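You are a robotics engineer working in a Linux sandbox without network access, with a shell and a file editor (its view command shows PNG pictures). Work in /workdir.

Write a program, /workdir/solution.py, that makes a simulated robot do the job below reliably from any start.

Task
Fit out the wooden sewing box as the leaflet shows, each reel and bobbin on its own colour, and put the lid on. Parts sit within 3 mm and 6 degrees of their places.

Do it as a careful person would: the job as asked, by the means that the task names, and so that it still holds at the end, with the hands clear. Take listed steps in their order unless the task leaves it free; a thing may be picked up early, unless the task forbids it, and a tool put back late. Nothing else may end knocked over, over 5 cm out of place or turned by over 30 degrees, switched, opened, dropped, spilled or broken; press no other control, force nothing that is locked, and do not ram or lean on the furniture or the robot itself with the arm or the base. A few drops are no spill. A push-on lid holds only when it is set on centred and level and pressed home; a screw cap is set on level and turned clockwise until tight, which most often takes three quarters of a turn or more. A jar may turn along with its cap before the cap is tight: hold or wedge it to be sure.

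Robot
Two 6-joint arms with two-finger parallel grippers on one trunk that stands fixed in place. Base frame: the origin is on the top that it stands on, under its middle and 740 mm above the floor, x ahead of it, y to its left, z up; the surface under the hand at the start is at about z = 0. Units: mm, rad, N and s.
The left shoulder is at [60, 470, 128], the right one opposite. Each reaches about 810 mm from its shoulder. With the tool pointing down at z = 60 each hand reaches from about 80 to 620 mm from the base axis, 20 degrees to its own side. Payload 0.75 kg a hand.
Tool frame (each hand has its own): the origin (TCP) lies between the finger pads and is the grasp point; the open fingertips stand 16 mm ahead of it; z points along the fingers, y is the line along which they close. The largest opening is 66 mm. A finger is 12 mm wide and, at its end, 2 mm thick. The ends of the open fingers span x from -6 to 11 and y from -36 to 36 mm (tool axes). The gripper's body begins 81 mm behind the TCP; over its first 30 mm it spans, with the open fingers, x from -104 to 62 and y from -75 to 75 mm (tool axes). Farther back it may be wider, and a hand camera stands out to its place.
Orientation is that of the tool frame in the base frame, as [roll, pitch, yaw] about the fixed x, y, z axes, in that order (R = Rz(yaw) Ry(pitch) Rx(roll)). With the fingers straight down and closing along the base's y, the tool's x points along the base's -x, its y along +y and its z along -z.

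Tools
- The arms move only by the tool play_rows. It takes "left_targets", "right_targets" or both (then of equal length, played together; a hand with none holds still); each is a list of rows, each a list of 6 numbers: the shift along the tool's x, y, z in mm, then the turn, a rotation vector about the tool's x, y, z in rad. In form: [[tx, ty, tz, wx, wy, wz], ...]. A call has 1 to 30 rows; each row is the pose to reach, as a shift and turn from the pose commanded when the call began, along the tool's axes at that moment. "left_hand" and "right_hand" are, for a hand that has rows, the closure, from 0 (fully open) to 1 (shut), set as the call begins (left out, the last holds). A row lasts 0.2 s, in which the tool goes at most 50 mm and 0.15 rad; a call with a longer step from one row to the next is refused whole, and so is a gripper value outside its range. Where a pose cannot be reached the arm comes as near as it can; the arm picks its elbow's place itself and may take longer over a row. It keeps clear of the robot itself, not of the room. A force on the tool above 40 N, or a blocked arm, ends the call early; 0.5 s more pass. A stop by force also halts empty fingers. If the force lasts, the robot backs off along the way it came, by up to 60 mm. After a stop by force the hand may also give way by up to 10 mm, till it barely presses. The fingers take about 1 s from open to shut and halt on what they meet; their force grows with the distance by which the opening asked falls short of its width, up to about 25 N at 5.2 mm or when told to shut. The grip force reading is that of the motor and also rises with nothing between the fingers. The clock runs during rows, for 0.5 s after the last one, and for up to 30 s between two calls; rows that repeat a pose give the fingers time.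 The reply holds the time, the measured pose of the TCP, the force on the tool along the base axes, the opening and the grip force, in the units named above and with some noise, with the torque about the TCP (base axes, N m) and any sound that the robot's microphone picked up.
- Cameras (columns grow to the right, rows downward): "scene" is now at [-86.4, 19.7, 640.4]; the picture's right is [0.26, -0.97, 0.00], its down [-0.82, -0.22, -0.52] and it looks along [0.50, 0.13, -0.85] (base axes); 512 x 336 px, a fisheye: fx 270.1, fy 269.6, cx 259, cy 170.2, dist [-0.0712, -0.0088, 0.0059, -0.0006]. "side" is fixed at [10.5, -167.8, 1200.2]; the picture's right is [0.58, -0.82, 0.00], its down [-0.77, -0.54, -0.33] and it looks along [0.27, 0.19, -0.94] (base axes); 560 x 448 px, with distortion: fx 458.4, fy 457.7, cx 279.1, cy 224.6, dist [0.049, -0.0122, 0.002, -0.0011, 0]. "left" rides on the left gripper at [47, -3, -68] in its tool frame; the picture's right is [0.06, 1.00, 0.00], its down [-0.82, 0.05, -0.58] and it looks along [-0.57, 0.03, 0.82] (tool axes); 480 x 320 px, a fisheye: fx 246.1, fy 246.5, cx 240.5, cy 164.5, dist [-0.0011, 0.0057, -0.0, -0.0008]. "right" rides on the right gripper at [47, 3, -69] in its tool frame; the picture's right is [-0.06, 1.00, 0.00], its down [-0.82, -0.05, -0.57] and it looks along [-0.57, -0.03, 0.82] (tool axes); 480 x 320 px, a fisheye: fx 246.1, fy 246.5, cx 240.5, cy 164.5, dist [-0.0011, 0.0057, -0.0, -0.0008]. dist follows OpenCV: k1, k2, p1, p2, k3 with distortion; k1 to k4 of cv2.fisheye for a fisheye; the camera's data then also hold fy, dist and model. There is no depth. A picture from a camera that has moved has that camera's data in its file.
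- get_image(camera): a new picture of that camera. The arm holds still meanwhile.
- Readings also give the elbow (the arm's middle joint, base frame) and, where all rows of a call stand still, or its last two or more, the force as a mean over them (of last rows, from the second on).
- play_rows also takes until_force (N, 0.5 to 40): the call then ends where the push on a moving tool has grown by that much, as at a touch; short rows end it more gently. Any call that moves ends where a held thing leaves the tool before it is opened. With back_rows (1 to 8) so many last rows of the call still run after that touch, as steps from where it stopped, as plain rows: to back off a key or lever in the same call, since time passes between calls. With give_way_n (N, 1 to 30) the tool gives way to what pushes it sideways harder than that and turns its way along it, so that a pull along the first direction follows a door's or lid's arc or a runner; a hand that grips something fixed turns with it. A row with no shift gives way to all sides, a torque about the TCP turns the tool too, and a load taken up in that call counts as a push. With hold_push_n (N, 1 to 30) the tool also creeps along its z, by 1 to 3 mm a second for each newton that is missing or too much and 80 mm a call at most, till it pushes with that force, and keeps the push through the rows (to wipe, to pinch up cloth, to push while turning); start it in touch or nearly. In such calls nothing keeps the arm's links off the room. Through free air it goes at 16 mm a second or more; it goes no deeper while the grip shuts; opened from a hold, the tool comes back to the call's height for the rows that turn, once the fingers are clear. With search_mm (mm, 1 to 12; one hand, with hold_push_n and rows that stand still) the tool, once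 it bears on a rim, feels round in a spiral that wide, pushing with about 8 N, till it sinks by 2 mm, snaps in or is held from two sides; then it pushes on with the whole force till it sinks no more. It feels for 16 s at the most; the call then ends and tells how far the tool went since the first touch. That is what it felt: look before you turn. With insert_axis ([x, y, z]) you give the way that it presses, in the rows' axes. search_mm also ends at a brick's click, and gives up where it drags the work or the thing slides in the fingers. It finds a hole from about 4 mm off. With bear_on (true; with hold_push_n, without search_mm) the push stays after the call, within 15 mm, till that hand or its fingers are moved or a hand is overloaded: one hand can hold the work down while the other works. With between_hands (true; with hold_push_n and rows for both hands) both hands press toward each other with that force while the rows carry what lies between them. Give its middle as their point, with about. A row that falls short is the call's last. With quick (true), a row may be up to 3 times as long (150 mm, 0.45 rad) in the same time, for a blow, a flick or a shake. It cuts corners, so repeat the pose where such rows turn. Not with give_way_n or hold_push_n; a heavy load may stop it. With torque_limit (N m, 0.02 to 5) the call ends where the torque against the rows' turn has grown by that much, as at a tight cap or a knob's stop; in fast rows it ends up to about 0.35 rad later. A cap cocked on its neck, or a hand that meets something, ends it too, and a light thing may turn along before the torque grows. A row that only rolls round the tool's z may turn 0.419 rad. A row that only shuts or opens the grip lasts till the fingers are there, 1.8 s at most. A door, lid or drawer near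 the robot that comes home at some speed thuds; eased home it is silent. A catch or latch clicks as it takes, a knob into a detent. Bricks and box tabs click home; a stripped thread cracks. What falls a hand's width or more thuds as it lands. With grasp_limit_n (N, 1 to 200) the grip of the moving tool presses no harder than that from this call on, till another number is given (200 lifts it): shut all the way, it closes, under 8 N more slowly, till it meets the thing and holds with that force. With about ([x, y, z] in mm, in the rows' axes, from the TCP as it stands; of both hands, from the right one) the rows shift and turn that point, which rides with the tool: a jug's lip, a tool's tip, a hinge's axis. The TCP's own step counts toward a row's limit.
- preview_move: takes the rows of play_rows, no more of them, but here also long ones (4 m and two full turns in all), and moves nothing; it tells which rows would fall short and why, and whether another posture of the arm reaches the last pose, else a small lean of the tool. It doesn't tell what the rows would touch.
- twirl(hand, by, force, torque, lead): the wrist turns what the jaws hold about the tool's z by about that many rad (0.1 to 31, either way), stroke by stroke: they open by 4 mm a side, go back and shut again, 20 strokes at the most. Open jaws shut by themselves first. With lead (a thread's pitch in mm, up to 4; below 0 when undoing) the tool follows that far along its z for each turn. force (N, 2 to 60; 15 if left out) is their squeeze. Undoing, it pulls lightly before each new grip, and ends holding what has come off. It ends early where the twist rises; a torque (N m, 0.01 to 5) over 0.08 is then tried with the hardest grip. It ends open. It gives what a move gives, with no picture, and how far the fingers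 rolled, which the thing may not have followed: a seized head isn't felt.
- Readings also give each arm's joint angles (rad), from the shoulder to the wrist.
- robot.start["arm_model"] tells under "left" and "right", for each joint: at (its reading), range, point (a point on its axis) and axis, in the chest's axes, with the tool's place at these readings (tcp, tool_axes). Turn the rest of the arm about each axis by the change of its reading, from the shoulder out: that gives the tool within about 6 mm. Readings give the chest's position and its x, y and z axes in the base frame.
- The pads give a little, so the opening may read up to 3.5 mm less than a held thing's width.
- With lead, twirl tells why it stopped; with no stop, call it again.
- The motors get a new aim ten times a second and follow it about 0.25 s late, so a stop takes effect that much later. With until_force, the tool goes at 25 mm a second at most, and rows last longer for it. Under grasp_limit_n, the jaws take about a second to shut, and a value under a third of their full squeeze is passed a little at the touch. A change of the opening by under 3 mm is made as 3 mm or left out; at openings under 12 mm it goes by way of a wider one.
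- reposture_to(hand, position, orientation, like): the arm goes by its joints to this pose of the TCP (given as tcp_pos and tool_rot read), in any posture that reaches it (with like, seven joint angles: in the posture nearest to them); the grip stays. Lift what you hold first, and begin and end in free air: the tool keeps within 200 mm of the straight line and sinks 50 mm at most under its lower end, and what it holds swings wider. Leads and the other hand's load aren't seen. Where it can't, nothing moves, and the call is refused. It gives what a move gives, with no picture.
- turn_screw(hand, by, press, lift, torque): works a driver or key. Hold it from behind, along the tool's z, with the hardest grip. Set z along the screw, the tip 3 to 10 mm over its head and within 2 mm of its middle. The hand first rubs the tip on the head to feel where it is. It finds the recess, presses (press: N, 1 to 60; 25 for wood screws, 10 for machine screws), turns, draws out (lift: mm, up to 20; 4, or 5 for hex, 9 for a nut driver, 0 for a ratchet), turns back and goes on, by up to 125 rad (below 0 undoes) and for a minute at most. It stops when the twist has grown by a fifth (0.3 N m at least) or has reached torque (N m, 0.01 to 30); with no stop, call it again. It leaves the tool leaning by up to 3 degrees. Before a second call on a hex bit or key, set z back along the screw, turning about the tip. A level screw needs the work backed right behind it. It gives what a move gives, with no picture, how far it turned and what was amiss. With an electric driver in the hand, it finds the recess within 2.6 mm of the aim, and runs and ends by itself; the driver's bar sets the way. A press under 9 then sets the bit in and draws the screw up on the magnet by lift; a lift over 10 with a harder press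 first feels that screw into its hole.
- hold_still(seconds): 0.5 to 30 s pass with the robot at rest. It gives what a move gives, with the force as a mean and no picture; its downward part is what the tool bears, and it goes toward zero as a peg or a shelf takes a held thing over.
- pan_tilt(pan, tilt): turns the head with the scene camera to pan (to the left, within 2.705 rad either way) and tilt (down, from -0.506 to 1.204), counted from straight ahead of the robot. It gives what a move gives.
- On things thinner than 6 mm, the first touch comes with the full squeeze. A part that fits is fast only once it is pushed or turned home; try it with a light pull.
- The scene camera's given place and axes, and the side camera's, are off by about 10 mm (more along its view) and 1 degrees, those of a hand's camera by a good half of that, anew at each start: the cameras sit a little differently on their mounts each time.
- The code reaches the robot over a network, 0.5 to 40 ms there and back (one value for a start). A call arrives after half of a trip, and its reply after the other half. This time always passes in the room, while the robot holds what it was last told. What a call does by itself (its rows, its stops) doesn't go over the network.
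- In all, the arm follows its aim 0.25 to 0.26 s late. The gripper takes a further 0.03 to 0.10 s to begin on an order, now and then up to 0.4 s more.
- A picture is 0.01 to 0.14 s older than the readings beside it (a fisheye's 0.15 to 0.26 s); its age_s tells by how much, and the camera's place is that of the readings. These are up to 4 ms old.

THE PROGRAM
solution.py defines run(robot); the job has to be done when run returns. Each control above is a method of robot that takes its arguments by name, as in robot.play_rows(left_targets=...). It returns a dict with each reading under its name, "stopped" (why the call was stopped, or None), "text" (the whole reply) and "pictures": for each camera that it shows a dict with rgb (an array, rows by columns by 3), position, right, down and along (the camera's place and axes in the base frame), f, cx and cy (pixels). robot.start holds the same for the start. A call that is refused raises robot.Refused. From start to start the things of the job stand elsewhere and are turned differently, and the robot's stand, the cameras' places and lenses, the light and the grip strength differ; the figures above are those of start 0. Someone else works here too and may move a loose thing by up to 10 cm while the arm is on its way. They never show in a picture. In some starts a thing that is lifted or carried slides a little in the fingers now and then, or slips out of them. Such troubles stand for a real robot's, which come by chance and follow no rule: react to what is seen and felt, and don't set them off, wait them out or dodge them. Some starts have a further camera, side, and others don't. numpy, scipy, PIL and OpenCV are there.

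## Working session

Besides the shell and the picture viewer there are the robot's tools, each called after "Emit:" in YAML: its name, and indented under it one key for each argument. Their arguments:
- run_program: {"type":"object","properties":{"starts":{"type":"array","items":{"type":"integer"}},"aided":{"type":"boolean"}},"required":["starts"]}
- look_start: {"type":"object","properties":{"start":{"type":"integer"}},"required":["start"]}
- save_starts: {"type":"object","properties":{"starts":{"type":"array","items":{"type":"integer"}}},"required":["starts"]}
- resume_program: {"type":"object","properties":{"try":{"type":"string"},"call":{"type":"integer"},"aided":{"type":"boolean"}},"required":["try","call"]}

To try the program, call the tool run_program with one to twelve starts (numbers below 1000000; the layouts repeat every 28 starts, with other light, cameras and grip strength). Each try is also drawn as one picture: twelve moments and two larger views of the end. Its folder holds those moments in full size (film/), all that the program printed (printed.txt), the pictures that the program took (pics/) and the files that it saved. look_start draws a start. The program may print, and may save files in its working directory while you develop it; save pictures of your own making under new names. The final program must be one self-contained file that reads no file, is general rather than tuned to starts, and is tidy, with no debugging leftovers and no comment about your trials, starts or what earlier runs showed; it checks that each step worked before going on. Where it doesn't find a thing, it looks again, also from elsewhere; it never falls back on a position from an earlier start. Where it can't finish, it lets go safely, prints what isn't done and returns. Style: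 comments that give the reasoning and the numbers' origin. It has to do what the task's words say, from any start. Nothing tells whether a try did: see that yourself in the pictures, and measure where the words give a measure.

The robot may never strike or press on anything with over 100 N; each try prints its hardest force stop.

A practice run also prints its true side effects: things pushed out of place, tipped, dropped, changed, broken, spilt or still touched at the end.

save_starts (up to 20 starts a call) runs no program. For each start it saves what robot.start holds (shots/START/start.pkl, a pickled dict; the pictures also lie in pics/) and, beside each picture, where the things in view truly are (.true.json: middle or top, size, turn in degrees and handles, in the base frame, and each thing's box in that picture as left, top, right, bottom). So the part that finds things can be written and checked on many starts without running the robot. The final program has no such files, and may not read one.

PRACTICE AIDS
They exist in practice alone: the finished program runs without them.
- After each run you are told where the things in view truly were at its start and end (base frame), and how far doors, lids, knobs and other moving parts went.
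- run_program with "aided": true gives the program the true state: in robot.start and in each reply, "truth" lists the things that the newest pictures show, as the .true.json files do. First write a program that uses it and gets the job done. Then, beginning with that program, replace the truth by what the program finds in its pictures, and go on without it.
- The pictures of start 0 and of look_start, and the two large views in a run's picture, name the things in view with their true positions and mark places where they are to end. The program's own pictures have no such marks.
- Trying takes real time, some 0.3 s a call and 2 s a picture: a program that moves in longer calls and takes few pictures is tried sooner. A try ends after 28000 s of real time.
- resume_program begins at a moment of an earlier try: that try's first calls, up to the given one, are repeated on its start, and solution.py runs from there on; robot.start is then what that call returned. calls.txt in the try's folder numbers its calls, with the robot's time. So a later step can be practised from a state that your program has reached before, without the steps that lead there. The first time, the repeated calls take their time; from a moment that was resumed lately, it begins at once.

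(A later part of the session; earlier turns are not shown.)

```bash
cd /workdir && ls && wc -l src/*.py && cat build devhead.py devtail.py && cat exp6.py && ls runs | tail -12
```

```text
build
common.py
dev.py
devhead.py
devtail.py
exp1.py
exp2.py
exp3.py
exp4.py
exp5.py
exp6.py
explib.py
explib2.py
pics
py
runs
shots
solution.py
src
start0
tmp
   142 src/a_geom.py
   169 src/b_shape.py
   140 src/c_fit.py
    60 src/d_chain.py
   194 src/e_things.py
   277 src/f_arm.py
    39 src/g_box.py
   152 src/g_match.py
   106 src/h_room.py
   184 src/i_plan.py
   165 src/j_worker.py
   382 src/k_find.py
   331 src/l_job.py
  2341 total
#!/bin/bash
cd /workdir; cat devhead.py src/[a-y]_*.py $1 devtail.py > solution.py; python -c "import ast;ast.parse(open('solution.py').read())"; python -m pyflakes solution.py 2>/dev/null | grep -v "imported but\|redefinition"
import pickle,time,sys
import numpy as np
np.set_printoptions(suppress=True,linewidth=200,precision=1)
LOG=[];TAG=[''];NOTES=[]
def note(*a):
    s=' '.join('%.2f'%x if isinstance(x,(float,np.floating)) else str(x).replace('np.float64','') for x in a);NOTES.append('%3d '%len(LOG)+s)

_look=Arm.look
def look_logged(a):
    real=a.robot
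    class F:
        def get_image(s,camera): s.o=real.get_image(camera=camera);return s.o
        def play_rows(s,**k): return real.play_rows(**k)
    f=a.robot=F()
    try: v=_look(a)
    finally: a.robot=real
    p=dict(f.o['pictures'][a.side]);p['rgb']=cv2.imencode('.jpg',p['rgb'],[1,97,cv2.IMWRITE_JPEG_SAMPLING_FACTOR,cv2.IMWRITE_JPEG_SAMPLING_FACTOR_444])[1]
    J=JOB[0]
    LOG.append(dict(side=a.side,pic=p,tag=TAG[0],q=a.q,aim=a.aim,width=a.width,x=a.rig.x.copy(),tweak=a.tweak,force=a.force,truth=f.o.get('truth'),hold=a.hold,held=a.held and a.held.name,
        things=[(t.name,t.T) for t in (J.room.rack,J.room.board,J.room.leaflet,*J.room.kit)],seated=[t.seated for t in J.room.kit],walls={k:w.T for k,w in J.room.walls.items()},other=(a.mate.q,a.mate.width)));return v
Arm.look=look_logged;JOB=[]
_hv=Finder.head_view
HEAD=[]
def hv(s):
    v=_hv(s);HEAD.append(copy.copy(v));HEAD[-1].smooth=HEAD[-1].others=None;HEAD[-1]=HEAD[-1].__dict__;return v
Finder.head_view=hv
_init=Worker.__init__
def init_logged(s,robot): _init(s,robot);JOB.append(s)
Worker.__init__=init_logged
def from_truth(room,tr):
    by={t.name:t for t in room.kit}
    for t in tr:
        n=t['name'];c=np.array(t['centre'],float);yaw=t['yaw']*DEG
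        if 'box' in n: room.rig.put_box(flat_pose(c[0],c[1],0,yaw),5);continue
        if n=='long divider':
            T=flat_pose(c[0],c[1],8,yaw);by[n].T=T;room.rack.T=T@flat_pose(0,32,-8)
            for th,y in zip(room.kit[1:3],(32,64)): th.T=T@flat_pose(0,y)
            continue
        if n=='short divider': continue
        th=by[n.replace(' cotton','').replace(' plastic','').replace('round ','').replace('silver ','')]
        R=rot((0,0,yaw))@rot((0,t.get('tilt',0)*DEG,0));th.T=pose(c-R[:,2]*th.shape.height/2,R)
    a,b=by['red bobbin'].T[:3,3],by['blue bobbin'].T[:3,3];d=b-a;m=(a+b)/2
    room.board.T=flat_pose(m[0],m[1],0,np.arctan2(d[1],d[0])-np.pi/2)@flat_pose(-8,0)
_run=globals().get('run')
def run(robot):
    t0=time.process_time()
    try: (globals().get('run2') or _run)(robot)
    finally:
        pickle.dump(dict(log=LOG,head=HEAD,start=robot.start),open('log.pkl','wb'));open('notes.txt','w').write('\n'.join(NOTES)+'\n');print('cpu',round(time.process_time()-t0),'pictures',len(LOG))
def run2(robot):
    J=Job(robot);a=J.arms['right'];R=[]
    for b in J.arms.values(): b.sync()
    def rec(tag,r):
        a.read(r);q=joints_for('right',pose(r['right_tcp_pos'],Rotation.from_euler('xyz',r['right_tool_rot']).as_matrix()))
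        R.append((tag,r['time_s'],a.q.copy(),a.aim.copy(),np.array(r['right_tcp_pos']),np.array(r['right_force'])))
    for name,p in (('mid',(440,-400,190)),('far',(620,-400,190)),('near',(330,-420,190))):
        T=pose(p,pointing());a.line(raised(T,20),30,1);a.line(T,10,3)
        z=[[0.]*6]
        for k in range(12): rec(name+' row1',robot.play_rows(right_targets=z))
        for k in range(8): rec(name+' row5',robot.play_rows(right_targets=z*5))
        for k in range(8): rec(name+' still',robot.hold_still(seconds=0.5))
        for k in range(4): time.sleep(1);rec(name+' pic',robot.get_image(camera='right'))
        for k in range(6): rec(name+' left',robot.play_rows(left_targets=z*2))
        for k in range(6): rec(name+' force',robot.play_rows(right_targets=z*2,until_force=20))
        for k in range(6): rec(name+' quick',robot.play_rows(right_targets=z*2,quick=True))
        for k in range(6): a.sync();rec(name+' sync',robot.hold_still(seconds=0.5))
    pickle.dump(R,open('r.pkl','wb'))
018_start15
018_start16
018_start21
018_start23
018_start3
018_start5
018_start6
019_start0
019_start12
019_start20
019_start9
020_start0
```

```bash
cd /workdir && cat src/f_arm.py
```

```text
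# ----------------------------------------------------------------------------------------------
# Calibration: where the hands truly are
# ----------------------------------------------------------------------------------------------
class Rig:
    """A Kalman filter over what the readings don't tell, fed by pictures of the fingers and the box.

    For each arm: six joint offsets, the error of the camera's mount, a shift of the base; then the
    box's x, y and heading. The first spreads are those that the task gives for these errors."""
    FIRST = {"left": 0, "right": 15}

    def __init__(self):
        arm = [0.015] * 3 + [0.035] * 3 + [4.0] * 3 + [0.008] * 3 + [1.5] * 3
        self.x, self.P = np.zeros(33), np.diag(np.square(arm + arm + [1.0, 1.0, 1.0]))

    def share_of(self, side, x=None):
        return (self.x if x is None else x)[self.FIRST[side]:][:15]

    def tool(self, side, q, x=None):
        x = self.share_of(side, x)
        return shifted(chain(side, q + x[:6])[0], x[12:])

    def joints(self, side, T):
        """The readings at which the tool is truly at T (one pose or many)."""
        x, T = self.share_of(side), T.copy()
        T[..., :3, 3] -= x[12:]
        return joints_for(side, T) - x[:6]

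    def mount(self, side, x=None):
        x = self.share_of(side, x)
        return CAMERA[side] @ pose(x[6:9], rot(x[9:12]))

    def camera(self, side, q, x=None):
        return self.tool(side, q, x) @ self.mount(side, x)

    def box(self, x=None):
        x = self.x if x is None else x
        return flat_pose(x[30], x[31], 0, x[32])

    def put_box(self, T, spread):
        self.x[30:], self.P[30:], self.P[:, 30:] = (*T[:2, 3], heading(T)), 0, 0
        self.loosen_box(spread)

    def loosen_box(self, spread):
        """The box may have slid by this many mm, at its middle or at its ends."""
        self.P[30:, 30:] += np.diag(np.square([spread, spread, spread / 140]))

    def slope(self, misfit, x):
        base = misfit(x)
        return base, np.stack([(misfit(x + d) - base) / 1e-5 for d in np.eye(33) * 1e-5], 1)

    def surprise(self, misfit, noise):
        r, J = self.slope(misfit, self.x)
        return r @ np.linalg.solve(J @ self.P @ J.T + noise, r)

    def learn(self, misfit, noise):
        """Take in that misfit(x) is zero within the covariance noise."""
        x = self.x
        for _ in range(2):
            r, J = self.slope(misfit, x)
            gain = self.P @ J.T @ np.linalg.inv(J @ self.P @ J.T + noise)
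            x = self.x - gain @ (r + J @ (self.x - x))
        keep = np.eye(33) - gain @ J
        self.x, self.P = x, keep @ self.P @ keep.T + gain @ noise @ gain.T


# ----------------------------------------------------------------------------------------------
# One arm
# ----------------------------------------------------------------------------------------------
FULL_OPENING = 66.0
# A finger's corners in the tool's axes, y counted outward from its pad: the blade, then the knuckle.
BLADE = np.array([(8.5, 0, 16.5), (-1.7, 0, 16.5), (8.5, 2, 16.5), (-1.7, 2, 16.5),
                  (-26, 6.8, -50), (19, 5.5, -36), (19, 25.5, -36), (-24, 28, -45)])
KNUCKLE = np.array([(x, y, z) for x, z in ((17, -31), (23, -38), (25, -48), (19, -70), (-26, -70), (-26, -50))
                    for y in (6, 30)])


class Trouble(Exception):
    """A step did not go as planned."""


class Arm:
    def __init__(self, robot, rig, side):
        self.robot, self.rig, self.side = robot, rig, side
        self.tweak, self.mate, self.plan = np.eye(4), None, None
        # What the hand holds, and that thing's pose in the tool's axes: now, and as first measured.
        self.held, self.hold, self.first_hold = None, np.eye(4), np.eye(4)
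        self.read(robot.start)
        self.aim = self.q.copy()
        self.way, self.rested = np.zeros(6), 3

    def read(self, reply):
        side = self.side
        self.q = np.array(reply[side + "_joint angles"])[JOINTS] * SENSE[side]
        self.width, self.force = reply[side + "_grip_width"], np.array(reply[side + "_force"])

    @property
    def tool(self):
        return self.tweak @ self.rig.tool(self.side, self.q)

    def joints(self, T):
        return self.rig.joints(self.side, inv(self.tweak) @ T)

    def lag(self, q, way):
        """How far the joints stay off their aim after moving forward (way 1) or back (way -1)."""
        # In mrad, from the readings. The shoulder's sag and friction grow as the elbow swings out.
        out = ELBOW_OUT * np.cos(q[1]) + UPPER_ARM * np.sin(q[1])
        middle = np.array([0.5, 14 + 0.05 * out, 6.5, 0, 0.5, 0.5])
        half = np.array([2.4, 15.5 + 0.019 * out, 7.3, 2.6, 4.2, 2.6])
        return (middle - half * way) / 1000

    def sync(self):
        """Give the arm an aim outright: rows count from the last aim, which a stop leaves unknown."""
        self.aim = self.q - self.lag(self.q, 0)
        T = chain(self.side, self.aim)[0]
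        self.read(self.robot.reposture_to(
            hand=self.side, position=T[:3, 3].tolist(),
            orientation=Rotation.from_matrix(T[:3, :3]).as_euler("xyz").tolist(),
            like=np.insert(self.aim * SENSE[self.side], 2, 0).tolist()))

    def play(self, aims, **options):
        """Aim the joints at each of these angles in turn, a row each."""
        for i in range(0, len(aims), 30):
            part, back = aims[i:i + 30], inv(chain(self.side, self.aim)[0])
            rows = [gap(back @ chain(self.side, q)[0], np.eye(4)).tolist() for q in part]
            reply = self.robot.play_rows(**{self.side + "_targets": rows}, **options)
            self.read(reply)
            self.mate.read(reply)
            # A picture is up to 0.26 s old and the arm 0.25 s late: three still rows make up for that.
            same = [np.array_equal(q, part[-1]) for q in [self.aim, *part]]
            self.aim, self.rested = part[-1], sum(same) - 1 + (self.rested if all(same) else 0)
            if reply["stopped"] or "out of reach" in reply["text"]:
                self.sync()
                self.mate.sync()
                raise Trouble(reply["stopped"] or "the arm was held back")

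    def follow(self, path, speed, rest=0, bias=0.0, **options):
        """Go through closely spaced joint angles, at most speed mm a row, leading each joint by its lag."""
        path = np.array(path)
        if not np.isfinite(path).all():
            raise Trouble("the pose is out of reach")
        poses = [chain(self.side, q)[0] for q in path]
        steps = np.array([gap(b, a) for a, b in zip(poses, poses[1:])])
        cost = np.r_[0, np.cumsum(np.maximum(norm(steps[:, :3], axis=1) / speed, norm(steps[:, 3:], axis=1) / 0.12))]
        at = np.linspace(0, cost[-1], int(cost[-1]) + 2)
        path = np.stack([np.interp(at, cost, path[:, j]) for j in range(6)], 1)
        aims = [self.aim]
        for before, q in zip(path, path[1:]):
            moves = np.abs(q - before) > 3e-4
            self.way = np.where(moves, np.sign(q - before), self.way)
            aim = q - self.lag(q, self.way) - bias
            d = gap(chain(self.side, aim)[0], chain(self.side, aims[-1])[0])
            n = int(max(norm(d[:3]) / 46, norm(d[3:]) / 0.14)) + 1
            aims += list(np.linspace(aims[-1], aim, n + 1)[1:])
        self.play(aims[1:] + aims[-1:] * rest, **options)

    def line(self, T, speed=30, rest=0, **options):
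        """Go straight to T. What the joints now lag by more than expected, they are taken to keep."""
        here = self.tool
        d = gap(T, here)
        n = int(max(norm(d[:3]) / 10, norm(d[3:]) / 0.05)) + 2
        path = self.joints(np.array([step(here, d * k) for k in np.linspace(0, 1, n)]))
        bias = np.clip(self.q - self.aim - self.lag(self.q, self.way), -0.004, 0.004)
        self.follow(path, speed, rest, bias / 2, **options)

    def nudge(self, d, rest=1):
        """Turn the joints by a little; one that goes back first has to take up its friction."""
        way = np.where(np.abs(d) > 3e-4, np.sign(d), self.way)
        aim = self.aim + d * (np.abs(d) > 3e-4) + 0.8 * (self.lag(self.q, self.way) - self.lag(self.q, way))
        self.way = way
        self.play([aim] * (1 + rest))

    def settle(self, frame, goal, within, half_length=0.0):
        """Bring a frame that rides with the tool over the goal, and a long thing in line with it.

        The waist and the elbow do it, as they take the finest steps, and the last joint for the turn."""
        rows, joints = ([0, 1, 5], [0, 2, 5]) if half_length else ([0, 1], [0, 2])
        for nudges in range(5):
            here = self.tool @ frame
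            miss, d = gap(goal, here), np.zeros(6)
            if max(norm(miss[:2]), abs(miss[5]) * half_length) < within:
                break
            d[joints] = np.linalg.solve(jacobian(self.side, self.q, here[:3, 3])[np.ix_(rows, joints)], miss[rows])
            self.nudge(d * (np.abs(d) > within / np.array([900, 900, 900, 900, 900, 300])))
        return nudges > 0

    def sway(self, frame, half_length, size):
        """Sway a long thing across itself, with one end, with the other and along itself, by size mm each way.

        The waist and the wrist do it, which leaves the height and the push as they are."""
        here, joints = self.tool @ frame, [0, 4, 5]
        rates = jacobian(self.side, self.q, here[:3, 3])[np.ix_([0, 1, 5], joints)]
        start, aims, last = self.aim + 0.8 * self.lag(self.q, self.way), [], np.zeros(6)
        for along, across, turn in ((0, 1, 0), (0, 0.5, 0.5), (0, 0.5, -0.5), (1, 0, 0)):
            d = np.zeros(6)
            d[joints] = np.linalg.solve(rates, [*(here[:2, :2] @ (along, across)), turn / half_length])
            for k in size * np.array([0.25, 0.5, 0.75, 1, 0.67, 0.33, 0, -0.25, -0.5, -0.75, -1, -0.67, -0.33, 0]):
                self.way, last = np.where(np.abs(k * d - last) > 1e-4, np.sign(k * d - last), self.way), k * d
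                aims.append(start + last - 0.8 * self.lag(self.q, self.way))
        self.play(aims)

    def dip(self, frame, depth):
        """Lower a frame by turning the shoulder alone: no other joint then adds an error."""
        start = (self.tool @ frame)[:3, 3]
        rate = jacobian(self.side, self.q, start)[2, 1]
        self.nudge(np.eye(6)[1] * depth / 2 / -rate, rest=0)
        for _ in range(2):
            left = depth - start[2] + (self.tool @ frame)[2, 3]
            if left > 1:
                self.nudge(np.eye(6)[1] * min(left, 6) / -rate)

    def lower(self, T):
        """Go down to T in stages, so that it presses with 15 N at most if something is in the way."""
        start = self.tool
        d = gap(T, start)
        n = int(norm(d[:3]) / 14) + 1
        for k in range(1, n + 1):
            self.line(step(start, d * k / n), 8, rest=1)
            if self.tool[2, 3] > start[2, 3] + d[2] * k / n + 6:
                break

    def reaches(self, T):
        """Whether the robot would let the tool go straight to T: it keeps the arm off its own parts."""
        row = gap(inv(chain(self.side, self.aim)[0]) @ chain(self.side, self.joints(T))[0], np.eye(4))
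        return "short by" not in self.robot.preview_move(**{self.side + "_targets": [row.tolist()]})["text"]

    def opened(self, width):
        """The argument that sets the fingers' opening in a move."""
        return {self.side + "_hand": float(np.clip(1 - width / FULL_OPENING, 0, 1))}

    def grip(self, width):
        self.play([self.aim], **self.opened(width))

    def holds(self, part):
        """Whether the opening suits the part: it reads up to 3.5 mm less than what is held."""
        return max(part.width - 5, 1.2) < self.width < part.width + 2

    def fingers(self, points):
        """Points given for one finger, on both, in the tool's axes."""
        return [(points + (0, self.width / 2, 0)) * (1, k, 1) for k in (-1, 1)]

    def look(self):
        """A picture from the hand's camera, with the fingers masked out."""
        if self.rested < 3:
            self.play([self.aim] * (3 - self.rested))
        view = View(self.robot.get_image(camera=self.side)["pictures"][self.side])
        view.q = joints_for(self.side, view.T @ inv(CAMERA[self.side]))
        view.side, view.T = self.side, self.tweak @ self.rig.camera(self.side, view.q)
        hidden = np.zeros((view.h, view.w), np.uint8)
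        for corners in self.fingers(BLADE) + self.fingers(KNUCKLE):
            P = (corners[:, None, None] + np.linspace(0, 1, 5)[:, None] * (corners - corners[:, None])[:, :, None])
            uv = view.pixels(apply(inv(self.rig.mount(self.side)), P.reshape(-1, 3)))
            cv2.fillConvexPoly(hidden, cv2.convexHull(np.round(uv).astype(np.int32)), 1)
        view.lens, view.free = view.free, view.free & (cv2.dilate(hidden, np.ones((3, 3))) == 0)
        return view

    def learn_mount(self, view):
        """Find the camera's place on the hand from the two long edges of each finger's outline."""
        P, D, change = [], [], []
        for a, b, inward in (((-1.9, 0.05, 16), (-12.85, 3.1, -14), -1), ((8.4, 2.1, 16), (14.3, 15.5, -14), 1)):
            ends = self.fingers(np.array([a, b], float))
            for k, (a, b) in zip((-1, 1), ends):
                P.append(a + np.outer(np.linspace(0.05, 0.9, 25), b - a))
                D.append(np.tile(unit(b - a), (25, 1)))
                change.append(np.tile(k * inward * (tone(TABLE) - tone(BLACK)), (25, 1)))
        own = copy.copy(view)
        own.T, own.free = self.rig.mount(self.side), view.lens
        edges = Edges(own, np.vstack(P), np.vstack(D), np.vstack(change))
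        begins = [edges.slid(pose(own.T[:3, 2] * depth), 27) for depth in (-8, 0, 8)]
        fit = max((Fit(lambda T: [edges], np.eye(4), information(5, 0.008), (10, 6, 4, 2), T) for T in begins),
                  key=lambda f: f.share)
        if fit.share > 0.8:
            seen = inv(own.T) @ fit.T
            self.rig.learn(lambda x: gap(self.rig.mount(self.side, x) @ seen, np.eye(4)),
                           np.linalg.inv(fit.info + information(50, 0.1)) + np.linalg.inv(information(0.3, 0.001)))
        return fit
```

```bash
cd /workdir && sed -i "s/time.sleep(1);rec(name+' pic',robot.get_image(camera='right'))/time.sleep(1);robot.get_image(camera='right');rec(name+' pic',robot.hold_still(seconds=0.5))/" exp6.py && ./build exp6.py && cat src/l_job.py
```

```text
(no output)
```

```bash
cd /workdir && cat src/d_chain.py src/e_things.py src/g_box.py src/h_room.py
```

```text
# ----------------------------------------------------------------------------------------------
# The arms' geometry (from robot.start["arm_model"] and the task's figures)
# ----------------------------------------------------------------------------------------------
SHOULDER = {"left": np.array([60.0, 470.0, 128.0]), "right": np.array([60.0, -470.0, 128.0])}
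ELBOW_OUT, UPPER_ARM, FOREARM, HAND = 59.5, 300.0, 300.0, 199.8
# Of the seven readings the third is idle, and the left arm counts its turns about z the other way.
JOINTS = [0, 1, 3, 4, 5, 6]
SENSE = {"left": np.array([-1, 1, 1, -1, 1, -1]), "right": np.ones(6)}
# The joints' ranges, less a margin for the lead that the aim needs. Past 1.34 rad toward the
# middle the robot holds its waist back for its own safety; the elbow and the wrist stay bent.
RANGE = {"left": np.array([[-1.32, -1.73, 0.36, -2.97, 0.2, -2.97], [1.2, 1.14, 3.0, 2.97, 2.14, 2.97]]),
         "right": np.array([[-1.2, -1.73, 0.36, -2.97, 0.2, -2.97], [1.32, 1.14, 3.0, 2.97, 2.14, 2.97]])}
CAMERA = {"left": pose((47, -3, -68.85), rot((-0.4903, -0.4616, 1.4586))),
          "right": pose((47, 2.9, -68.5), rot((-0.4689, -0.4979, 1.5734)))}


def chain(side, q):
    """The tool's pose, and a point on each joint's axis with that axis."""
    R, p, points, axes = np.eye(3), SHOULDER[side], [], []
    links = ((0, 0, 0), (ELBOW_OUT, 0, UPPER_ARM), (0, 0, FOREARM), (0, 0, 0), (0, 0, 0), (0, 0, HAND))
    for angle, k, link in zip(q, (2, 1, 1, 2, 1, 2), links):
        points.append(p)
        axes.append(R[:, k])
        R = R @ rot(np.eye(3)[k] * angle)
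        p = p + R @ link
    return pose(p, R), np.array(points), np.array(axes)


def jacobian(side, q, point):
    """How a point that rides with the tool shifts, and the tool turns, with each joint."""
    _, points, axes = chain(side, q)
    return np.c_[np.cross(axes, point - points), axes].T


def joints_for(side, T):
    """The elbow-up joint angles for one or many tool poses; NaN where the wrist is out of reach."""
    wrist = T[..., :3, 3] - HAND * T[..., :3, 2] - SHOULDER[side]
    out, high, upper = np.hypot(wrist[..., 0], wrist[..., 1]), wrist[..., 2], np.hypot(ELBOW_OUT, UPPER_ARM)
    cos = (out ** 2 + high ** 2 - upper ** 2 - FOREARM ** 2) / (2 * upper * FOREARM)
    bend, crook = np.arccos(np.where(np.abs(cos) < 1, cos, np.nan)), np.arctan2(ELBOW_OUT, UPPER_ARM)
    waist = np.arctan2(wrist[..., 1], wrist[..., 0])
    shoulder = np.arctan2(out, high) - np.arctan2(FOREARM * np.sin(bend), upper + FOREARM * np.cos(bend)) - crook
    c, s = np.cos(waist)[..., None], np.sin(waist)[..., None]
    x, y, z = c * T[..., 0, :3] + s * T[..., 1, :3], c * T[..., 1, :3] - s * T[..., 0, :3], T[..., 2, :3]
    c, s = np.cos(shoulder + bend + crook)[..., None], np.sin(shoulder + bend + crook)[..., None]
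    x, z = c * x - s * z, s * x + c * z
    return np.stack([waist, shoulder, bend + crook, np.arctan2(y[..., 2], x[..., 2]),
                     np.arccos(np.clip(z[..., 2], -1, 1)), np.arctan2(z[..., 1], -z[..., 0])], -1)


def slack(side, q):
    """How far the joints are from the nearest end of a range; below zero where they are past it."""
    return np.nan_to_num(np.minimum(q - RANGE[side][0], RANGE[side][1] - q).min(-1), nan=-1.0)


def pointing(yaw=0.0, tilt=0.0):
    """The tool's axes: the hand camera looks toward yaw, and the fingers swing that way by tilt."""
    return rot((0, 0, yaw)) @ rot((0, np.pi - tilt, 0))


# ----------------------------------------------------------------------------------------------
# The kit. Sizes in mm, as measured in hand-camera pictures; z = 0 is each thing's underside.
# ----------------------------------------------------------------------------------------------
COLOURS = {"yellow": (200, 160, 45), "green": (72, 114, 65), "blue": (66, 80, 122), "red": (160, 55, 47)}
# Places in the box, as the leaflet shows them: x along it, y toward the side with the reels.
FLOOR, BLOCK_TOP, POST_TOP, LINER_TOP, RIM = 10.3, 38.0, 29.7, 62.1, 67.7
REEL_PEGS = {"yellow": (-68, 44), "green": (68, 44), "blue": (108, 44), "red": (-108, 44)}
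BOBBIN_PINS = {"yellow": (19, 63), "green": (-19, 25), "blue": (19, 25), "red": (-19, 63)}
TAPE_RING, CUSHION_RING, NEEDLE_SOCKET, THIMBLE_POST = (88, -44), (-88, -44), (20, -44), (-20, -44)


def box_shape():
    s, slot = Shape(), 2.15
    s.block((-135, 135), (-91, 91), (2.7, FLOOR), FELT, edges=False).solid((-135, 135), (-91, 91), (0, FLOOR))
    for k in (-1, 1):
        s.block((-140, 140), sorted((k * 90.7, k * 96)), (2.7, RIM), WOOD, 0.5)
        s.block(sorted((k * 134.7, k * 140)), (-90.7, 90.7), (2.7, RIM), WOOD, 0.5)
        for x in ((-134.7, -44 - slot), (-44 + slot, 44 - slot), (44 + slot, 134.7)):
            s.block(x, sorted((k * 86, k * 90.7)), (FLOOR, LINER_TOP), WOOD, 0.5)
        for y in ((-86, -slot), (slot, 86)):
            s.block(sorted((k * 130, k * 134.7)), y, (FLOOR, LINER_TOP), WOOD, 0.5)
        # The slots for the dividers lie in shadow.
        for x in (-44, 44):
            s.block((x - slot, x + slot), sorted((k * 86.1, k * 90.7)), (FLOOR, 59), DIM, 0.5, False)
        s.block(sorted((k * 130.1, k * 134.7)), (-slot, slot), (FLOOR, 59), DIM, 0.5, False)
        for x, y, top in ((130, 86, LINER_TOP), (135, 91, RIM)):
            s.solid((-140, 140), (k * y, k * 96), (0, top)).solid((k * x, k * 140), (-96, 96), (0, top))
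    s.block((-38, 38), (6, 82), (FLOOR, BLOCK_TOP), WOOD, 0.45).solid((-38, 38), (6, 82), (0, BLOCK_TOP))
    for colour, (x, y) in REEL_PEGS.items():
        s.turned(x, y, [(17.1, FLOOR + 0.2), (5.3, FLOOR + 0.2)], COLOURS[colour])
        s.turned(x, y, [(2.8, FLOOR), (2.8, 42.3), (1.6, 43.8), (0, 43.8)], WOOD).post(x, y, (0, 44), 3)
    for colour, (x, y) in BOBBIN_PINS.items():
        s.turned(x, y, [(13.7, BLOCK_TOP + 0.2), (4.3, BLOCK_TOP + 0.2)], COLOURS[colour])
        s.turned(x, y, [(2.3, BLOCK_TOP), (2.3, 50.8), (1.3, 51.8), (0, 51.8)], BRASS).post(x, y, (0, 52), 3)
    for place, inner, outer, top in ((TAPE_RING, 25.35, 29.1, 18.4), (CUSHION_RING, 25.35, 29.1, 18.4),
                                     (NEEDLE_SOCKET, 10.25, 13.45, 30.3)):
        s.turned(*place, [(outer, FLOOR), (outer, top), (inner, top), (inner, FLOOR)], WOOD, 0.45)
        s.post(*place, (0, top), outer)
    s.turned(*THIMBLE_POST, [(11.9, FLOOR), (11.9, POST_TOP), (5, POST_TOP), (5, 46.8), (0, 46.8)], WOOD, 0.5)
    return s.post(*THIMBLE_POST, (0, POST_TOP), 12).post(*THIMBLE_POST, (0, 47), 5)


def rack_shape():
    s, colour = Shape(), (185, 150, 100)
    s.block((-75, 75), (-48, 48), (0, 8), colour, 0.55).solid((-75, 75), (-48, 48), (0, 8))
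    for x in (-55, 55):
        for y in ((-48, -34.4), (-29.6, -2.4), (2.4, 29.6), (34.4, 48)):
            s.block((x - 8, x + 8), y, (8, 26), colour, 0.55)
        s.solid((x - 8, x + 8), (-48, 48), (0, 26))
    return s


def board_shape():
    """The board that the bobbins come on, with its row of pins, row of pegs, post and ring."""
    s, colour = Shape(), (215, 182, 126)
    s.block((-104, 104), (-123, 123), (0, 8), colour, 0.55).solid((-104, 104), (-123, 123), (0, 8))
    for x, y, r, top in [(x, y, 2, top) for x, top in ((8, 24), (71, 22)) for y in (-90, -30, 30, 90)] + [(-61, 27, 3.5, 22)]:
        s.turned(x, y, [(r, 8), (r, top), (0, top)], WOOD, 0.45).post(x, y, (0, top), r + 0.5)
    return s.turned(-62, -22, [(12.7, 8), (12.7, 24), (10.2, 24), (10.2, 8)], WOOD, 0.4).post(-62, -22, (0, 24), 13)


def leaflet_shape():
    """The card, drawn lying flat, with its pictures; LEAFLET_LEAN stands it up, facing along -x."""
    s, dark, pale = Shape(), (115, 85, 50), (165, 135, 105)
    s.block((-208, 208), (4, 305), (-2, 0), PAPER).solid((-208, 208), (0, 305), (-40, 0))
    for u, v, colour in (((-168, -96), (197, 247), dark), ((-33, 37), (197, 247), pale), ((99, 169), (197, 247), pale),
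                         ((-168, -96), (109, 159), pale), ((-64, 69), (102, 163), pale), ((99, 169), (109, 159), pale),
                         ((-168, -98), (21, 72), pale), ((-42, 48), (25, 87), dark), ((86, 186), (16, 84), dark),
                         ((-196, 107), (279, 297), (140, 128, 112))):
        s.block(u, v, (0, 0.01), colour)
    return s


class Part(Shape):
    """A shape that gets picked up and fitted.

    width: between the pads. holds: places (x, z) on it for the pads, the best first.
    gates: the heights above its seat at which it can catch on the box. bite: how far past a gate it is tried.
    drop: how far above its seat it is let go. clear: a score above which a picture surely shows it."""

    def __init__(self, width, height, colour, holds, gates, bite, drop, half_length=0.0):
        super().__init__()
        self.width, self.height, self.holds, self.half_length = width, height, holds, half_length
        self.colour, self.gates, self.bite, self.drop, self.clear = colour, gates, bite, drop, 0.75
        self.round, self.flips, self.topples = not half_length, False, 90 * DEG
        if self.round:
            self.post(0, 0, (0, height), width / 2)

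    def outline(self, profile, colour, shade=0.6):
        return self.turned(0, 0, profile, colour, shade)


def reel_shape(colour):
    s = Part(28, 44, colour, [(0, 35), (0, 27)], gates=[33.5], bite=7.5, drop=3)
    s.flips = True
    for z, k in ((0, 1), (44, -1)):
        s.outline([(3.25, z), (4.4, z)], WOOD).outline([(4.4, z), (11.3, z)], colour)
        s.outline([(11.3, z), (13.9, z + k * 0.5), (13.9, z + k * 3.05), (12.95, z + k * 3.05)], WOOD, 0.7)
    return s.outline([(3.25, 0), (3.25, 44)], DIM).outline([(12.95, 3.05), (12.95, 40.95)], colour, 0.5)


def bobbin_shape(colour):
    s = Part(20.4, 12, colour, [(0, 10)], gates=[13.8], bite=8.5, drop=3)
    s.flips = True
    s.outline([(2.9, 12), (10.15, 12), (10.15, 11), (9.65, 11), (9.65, 1), (10.15, 1)], colour, 0.6)
    return s.outline([(10.15, 1), (10.15, 0), (2.9, 0)], colour, 0.4).outline([(2.9, 0), (2.9, 12)], DIM)


def tape_shape():
    s = Part(48.5, 21, (215, 125, 136), [(0, 18.5)], gates=[8.1], bite=3, drop=5.5)
    s.outline([(0, 0), (22, 0), (24.25, 1.7), (24.25, 17.1), (20.8, 20.5), (7.7, 20.5)], s.colour, 0.7)
    return s.outline([(7.7, 20.5), (7.7, 21), (0, 21)], (215, 205, 185))


def needle_case_shape():
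    s = Part(17.5, 50.5, (95, 68, 45), [(0, 40), (0, 31)], gates=[20], bite=9, drop=3)
    s.outline([(0, 0), (7.3, 0), (8.6, 1.5), (8.6, 31), (8.75, 31)], s.colour, 0.7)
    s.outline([(8.75, 31), (8.75, 34)], BRASS, 0.8)
    return s.outline([(8.75, 34), (8.75, 45.8), (7.3, 49), (0, 50.5)], s.colour, 0.7)


def thimble_shape():
    s = Part(18, 22, (195, 185, 168), [(0, 14)], gates=[17], bite=10, drop=2)
    s.shiny, s.topples, s.clear = True, 96 * DEG, 0.62
    s.outline([(8.3, 0), (9.6, 0), (9.5, 2), (6.5, 20.8), (0, 22)], s.colour, 0.58)
    return s.outline([(8.3, 0), (5.5, 20), (0, 20)], (50, 46, 42))


def pincushion_shape():
    s = Part(48.6, 34.5, (145, 47, 44), [(0, 19.5)], gates=[8.1], bite=3, drop=5)
    s.outline([(0, 0), (12, 0), (17.5, 2.5), (21, 5.5), (23, 9), (24.3, 14), (24.3, 18), (23.6, 22), (22, 27),
               (19.5, 30), (16.5, 32), (12, 33.7), (7.1, 34.5)], s.colour, 0.8)
    return s.outline([(7.1, 34.5), (0, 34.5)], (65, 90, 58))


def divider_shape(half_length, notches, notched_above):
    holds = [(x, 36.5) for x in (0, -20, 20, -35, 35, -55, 55, -66, 66) if not notched_above or abs(abs(x) - 44) > 15]
    colour = (185, 150, 100)
    s = Part(4, 44, colour, holds, gates=[57.4, 51.8], bite=3, drop=2, half_length=half_length)
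    whole, cut = ((0, 22), (22, 44)) if notched_above else ((22, 44), (0, 22))
    s.block((-half_length, half_length), (-2, 2), whole, colour, 0.55)
    ends = [-half_length, *[x + k * 2.3 for x in notches for k in (-1, 1)], half_length]
    for x in zip(ends[::2], ends[1::2]):
        s.block(x, (-2, 2), cut, colour, 0.55)
    return s.solid((-half_length, half_length), (-2, 2), (0, 44))


def lid_shape():
    colour = (200, 150, 90)
    s = Part(28, 36, colour, [(0, 26)], gates=[5.6], bite=3.5, drop=0, half_length=134)
    for k in (-1, 1):
        s.block((-134, 134), sorted((k * 69.9, k * 89.8)), (0, 7), colour, 0.5)
        s.block(sorted((k * 114, k * 134)), (-69.9, 69.9), (0, 7), colour, 0.5)
    s.block((-11, 11), (-69.9, 69.9), (0, 7), colour, 0.5).solid((-134, 134), (-90, 90), (0, 7)).post(0, 0, (0, 37), 14)
    return s.outline([(7, 7), (7, 13.2), (12.4, 19), (14.1, 24), (13.9, 29), (11.2, 34.2), (0, 36)], (75, 45, 28), 0.8)


BOX, RACK, BOARD, LEAFLET, LID = box_shape(), rack_shape(), board_shape(), leaflet_shape(), lid_shape()
LONG_DIVIDER, SHORT_DIVIDER = divider_shape(133.8, (-44, 44), True), divider_shape(89.8, (0,), False)
LEAFLET_LEAN = pose(R=rot((0, 0, -np.pi / 2)) @ rot((60 * DEG, 0, 0)))


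class Thing:
    """A shape in the room at the pose T (None while unknown), perhaps with a seat in the box.

    score: how well a hand camera's picture last bore that pose out. last: where it was before it went missing."""

    def __init__(self, name, shape, seat=None):
        self.name, self.shape, self.seat = name, shape, seat
        self.T, self.score, self.last, self.not_at = None, 0.0, None, []
        self.seated = self.handled = False

    def lose(self):
        self.last = self.last if self.T is None else self.T
        self.T, self.seated, self.score = None, False, 0.0

    @property
    def middle(self):
        return apply(self.T, (0, 0, self.shape.height / 2))


def kit():
    """The things to fit, in the leaflet's order."""
    things = [Thing("long divider", LONG_DIVIDER, flat_pose(0, 0, FLOOR))]
    things += [Thing("short divider", SHORT_DIVIDER, flat_pose(x, 0, FLOOR, np.pi / 2)) for x in (-44, 44)]
    things += [Thing(c + " reel", reel_shape(COLOURS[c]), flat_pose(*p, FLOOR)) for c, p in REEL_PEGS.items()]
    things += [Thing(c + " bobbin", bobbin_shape(COLOURS[c]), flat_pose(*p, BLOCK_TOP)) for c, p in BOBBIN_PINS.items()]
    return things + [Thing("tape measure", tape_shape(), flat_pose(*TAPE_RING, FLOOR)),
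                     Thing("needle case", needle_case_shape(), flat_pose(*NEEDLE_SOCKET, FLOOR)),
                     Thing("thimble", thimble_shape(), flat_pose(*THIMBLE_POST, POST_TOP)),
                     Thing("pincushion", pincushion_shape(), flat_pose(*CUSHION_RING, FLOOR)),
                     Thing("lid", LID, flat_pose(0, 0, LINER_TOP))]


def see_box(rig, arm, view, others=(), slide=0):
    """Fit the box to a hand camera's picture and calibrate by it. Returns the fit, or None if it isn't there."""
    view.T, guess = rig.camera(arm.side, view.q), rig.box()
    seen = inv(view.T) @ guess

    def misfit(x):
        return gap(rig.camera(arm.side, view.q, x) @ seen, rig.box(x))

    # What the calibration can't explain: 0.3 mm and 1 mrad at the camera.
    lever = np.eye(6)
    lever[:3, 3:] = -skew(guess[:3, 3] - view.T[:3, 3])
    play = lever @ np.linalg.inv(information(0.3, 0.001)) @ lever.T
    J = rig.slope(misfit, rig.x)[1]
    prior = np.linalg.inv(J @ rig.P @ J.T + play + np.linalg.inv(information((3, 3, 0.1), (1e-4, 1e-4, 0.02))))
    begin = guess
    if slide:
        edges = visible_edges(view, BOX, guess, others, 5)
        begin = edges.slid(guess, slide, np.linspace(-0.075, 0.075, 11)) if len(edges) > 50 else guess
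    fit = Fit(lambda T: [visible_edges(view, BOX, T, others)], guess, prior, (10, 6, 3, 2) if slide else (4, 2), begin)
    if fit.count < 150 or fit.share < 0.55:
        return None
    seen, noise = inv(view.T) @ fit.T, np.linalg.inv(fit.info + information(50, 0.2)) + play
    rig.loosen_box(0.1)
    fit.surprise = rig.surprise(misfit, noise)
    if fit.surprise > 25:
        rig.loosen_box(10)
    rig.learn(misfit, noise)
    view.box_seen = seen
    anchor(rig, arm, view)
    return fit


def anchor(rig, arm, view):
    """Near the box, the picture tells better where the hand is than the calibration does."""
    if view.box_seen is not None:
        view.T = rig.box() @ inv(view.box_seen)
        arm.tweak = view.T @ inv(rig.camera(arm.side, view.q))


# ----------------------------------------------------------------------------------------------
# What stands in the room, and how near to it a pose takes the arm
# ----------------------------------------------------------------------------------------------
def hand_balls(opening):
    """Balls (x, y, z, radius) that cover the hand; those of the body hold 10 mm to spare."""
    balls = []
    for h in (0, 4, 9, 14, 20, 27, 34, 42, 50, 62, 75):
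        k = min(h, 50)
        for x in np.linspace(-1.7 - 0.365 * k, 8.5 + 0.2 * k + 0.3 * (h - k), 3 + k // 12):
            for y in (0.1 * k, 2 + 0.45 * k):
                balls += [(x, sign * (opening / 2 + y), 16.5 - h, 0) for sign in (-1, 1)]
    balls += [(x, y, -98, 27) for x in (-12, 12) for y in (-58, -29, 0, 29, 58)]
    balls += [(46, 0, -82, 30), (-76, -12, -122, 42), (-76, 12, -122, 42), (-35, 0, -130, 45), (0, 0, -145, 50)]
    return np.array(balls, float)


def link_balls(side, T, q):
    """Balls that cover the wrist, the forearm and the upper arm for each pose T with joints q."""
    out, high = ELBOW_OUT * np.cos(q[:, 1]) + UPPER_ARM * np.sin(q[:, 1]), UPPER_ARM * np.cos(q[:, 1])
    elbow = SHOULDER[side] + np.c_[out * np.cos(q[:, 0]), out * np.sin(q[:, 0]), high - ELBOW_OUT * np.sin(q[:, 1])]
    wrist = T[:, :3, 3] - HAND * T[:, :3, 2]
    centres = [wrist + k * (elbow - wrist) for k in (0, 0.25, 0.5, 0.75, 1)] + [(elbow + SHOULDER[side]) / 2]
    return np.stack(centres, 1), np.full(6, 50.0)


def arm_figure(side, T, q, opening):
    """An arm with its tool at T as a shape, for the other arm to see and to keep clear of."""
    s, sizes = Shape(), [((-30, 30), (-76, 76), (-118, -80)), ((20, 64), (-20, 20), (-110, -62)),
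                         ((-105, 45), (-35, 35), (-165, -92)), ((-35, 35), (-35, 35), (-235, -160))]
    for low, high in ((0, 10), (10, 22), (22, 36), (36, 50), (50, 90)):
        h = min(high, 55)
        sizes += [((-2 - 0.365 * h, 9 + 0.2 * h), sorted((k * opening / 2, k * (opening / 2 + 2 + 0.45 * h))),
                   (17 - high, 17 - low)) for k in (-1, 1)]
    for size in sizes:
        s.block(*size, BLACK, 1, False).solid(*size)
    for x, y, z in apply(inv(T), link_balls(side, T[None], q[None])[0][0]):
        s.post(x, y, (z - 40, z + 40), 40)
    return s, T


def outline_balls(part):
    """Points round the underside and the top of a part."""
    if part.round:
        a = np.arange(8) * np.pi / 4
        ring = part.width / 2 * np.c_[np.cos(a), np.sin(a)]
    else:
        x, y = part.solids[0][3:5]
        ring = np.array([(i, j) for i in np.linspace(-x, x, 13) for j in np.linspace(-y, y, 2 + int(y / 15))])
    return np.array([(*p, z, 0) for p in ring for z in (0, 2 * part.solids[0][5])])


def clearances(shape, T, P, radii):
    """For each set of balls in P (sets x balls x 3), its distance from each solid of a shape, up to 30 mm."""
    S, Q = np.array(shape.solids), apply(inv(T), np.nan_to_num(P))
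    half = S[:, 3:6] + S[:, 6:] * (1, 1, 0)
    reach = radii[:, None] + 30
    sets, balls = np.nonzero(((Q > (S[:, :3] - half).min(0) - reach) & (Q < (S[:, :3] + half).max(0) + reach)).all(2))
    result = np.full((len(P), len(S)), 30.0)
    if len(sets):
        x, y, z = (np.abs(Q[sets, balls, k:k + 1] - S[:, k]).astype(np.float32) - S[:, k + 3].astype(np.float32)
                   for k in range(3))
        level = np.hypot(np.maximum(x, 0), np.maximum(y, 0)) + np.minimum(np.maximum(x, y), 0) - S[:, 6].astype(np.float32)
        d = np.hypot(np.maximum(level, 0), np.maximum(z, 0)) + np.minimum(np.maximum(level, z), 0)
        which, first = np.unique(sets, return_index=True)
        result[which] = np.minimum(np.minimum.reduceat(d - radii[balls, None], first), 30)
    return result


class Room:
    def __init__(self, rig):
        self.rig, self.kit = rig, kit()
        self.box, self.rack = Thing("box", BOX), Thing("rack", RACK)
        self.board, self.leaflet = Thing("board", BOARD), Thing("leaflet", LEAFLET)
        self.walls, self.refused = {}, []
        # The table, and the mast of the robot's head, which leans back from its foot.
        self.ground = Shape().solid((-900, 900), (-900, 900), (-100, 0))
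        self.ground.post(10, 0, (0, 130), 52).post(-20, 0, (0, 700), 45)
        self.feet = Shape().turned(10, 0, [(52, 0), (52, 30), (30, 30), (30, 300), (0, 300)], BLACK, 1)
        for x, y, _ in SHOULDER.values():
            self.feet.post(x, y, (0, 8), 102).post(x, y, (0, 75), 67).post(x, y, (0, 190), 62)
            self.feet.turned(x, y, [(102, 0), (102, 8), (67, 8), (62, 190), (0, 190)], BLACK, 1)

    def things(self, but=()):
        """All things whose places are known; what sits in the box goes with it."""
        self.box.T = self.rig.box()
        for thing in self.kit:
            if thing.seated:
                thing.T = self.box.T @ thing.seat
        return [t for t in (self.box, self.rack, self.board, self.leaflet, *self.walls.values(), *self.kit)
                if t.T is not None and t not in but]

    def scene(self, but=()):
        return [(t.shape, t.T) for t in self.things(but)]

    def distances(self, P, radii, but=(), more=()):
        scene = [(self.ground, np.eye(4)), *self.scene(but), *more]
        return np.hstack([clearances(shape, T, P, radii) for shape, T in scene])

    def hand_distances(self, side, T, q, balls, but=(), more=()):
        """The distance from every solid for each pose T of a hand covered by these balls."""
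        P = T[:, None, :3, 3] + np.einsum("nij,bj->nbi", T[:, :3, :3], balls[:, :3])
        links, radii = link_balls(side, T, q)
        return np.c_[self.distances(np.concatenate([P, links], 1), np.r_[balls[:, 3], radii], but, more),
                     clearances(self.feet, np.eye(4), P, balls[:, 3])]
```

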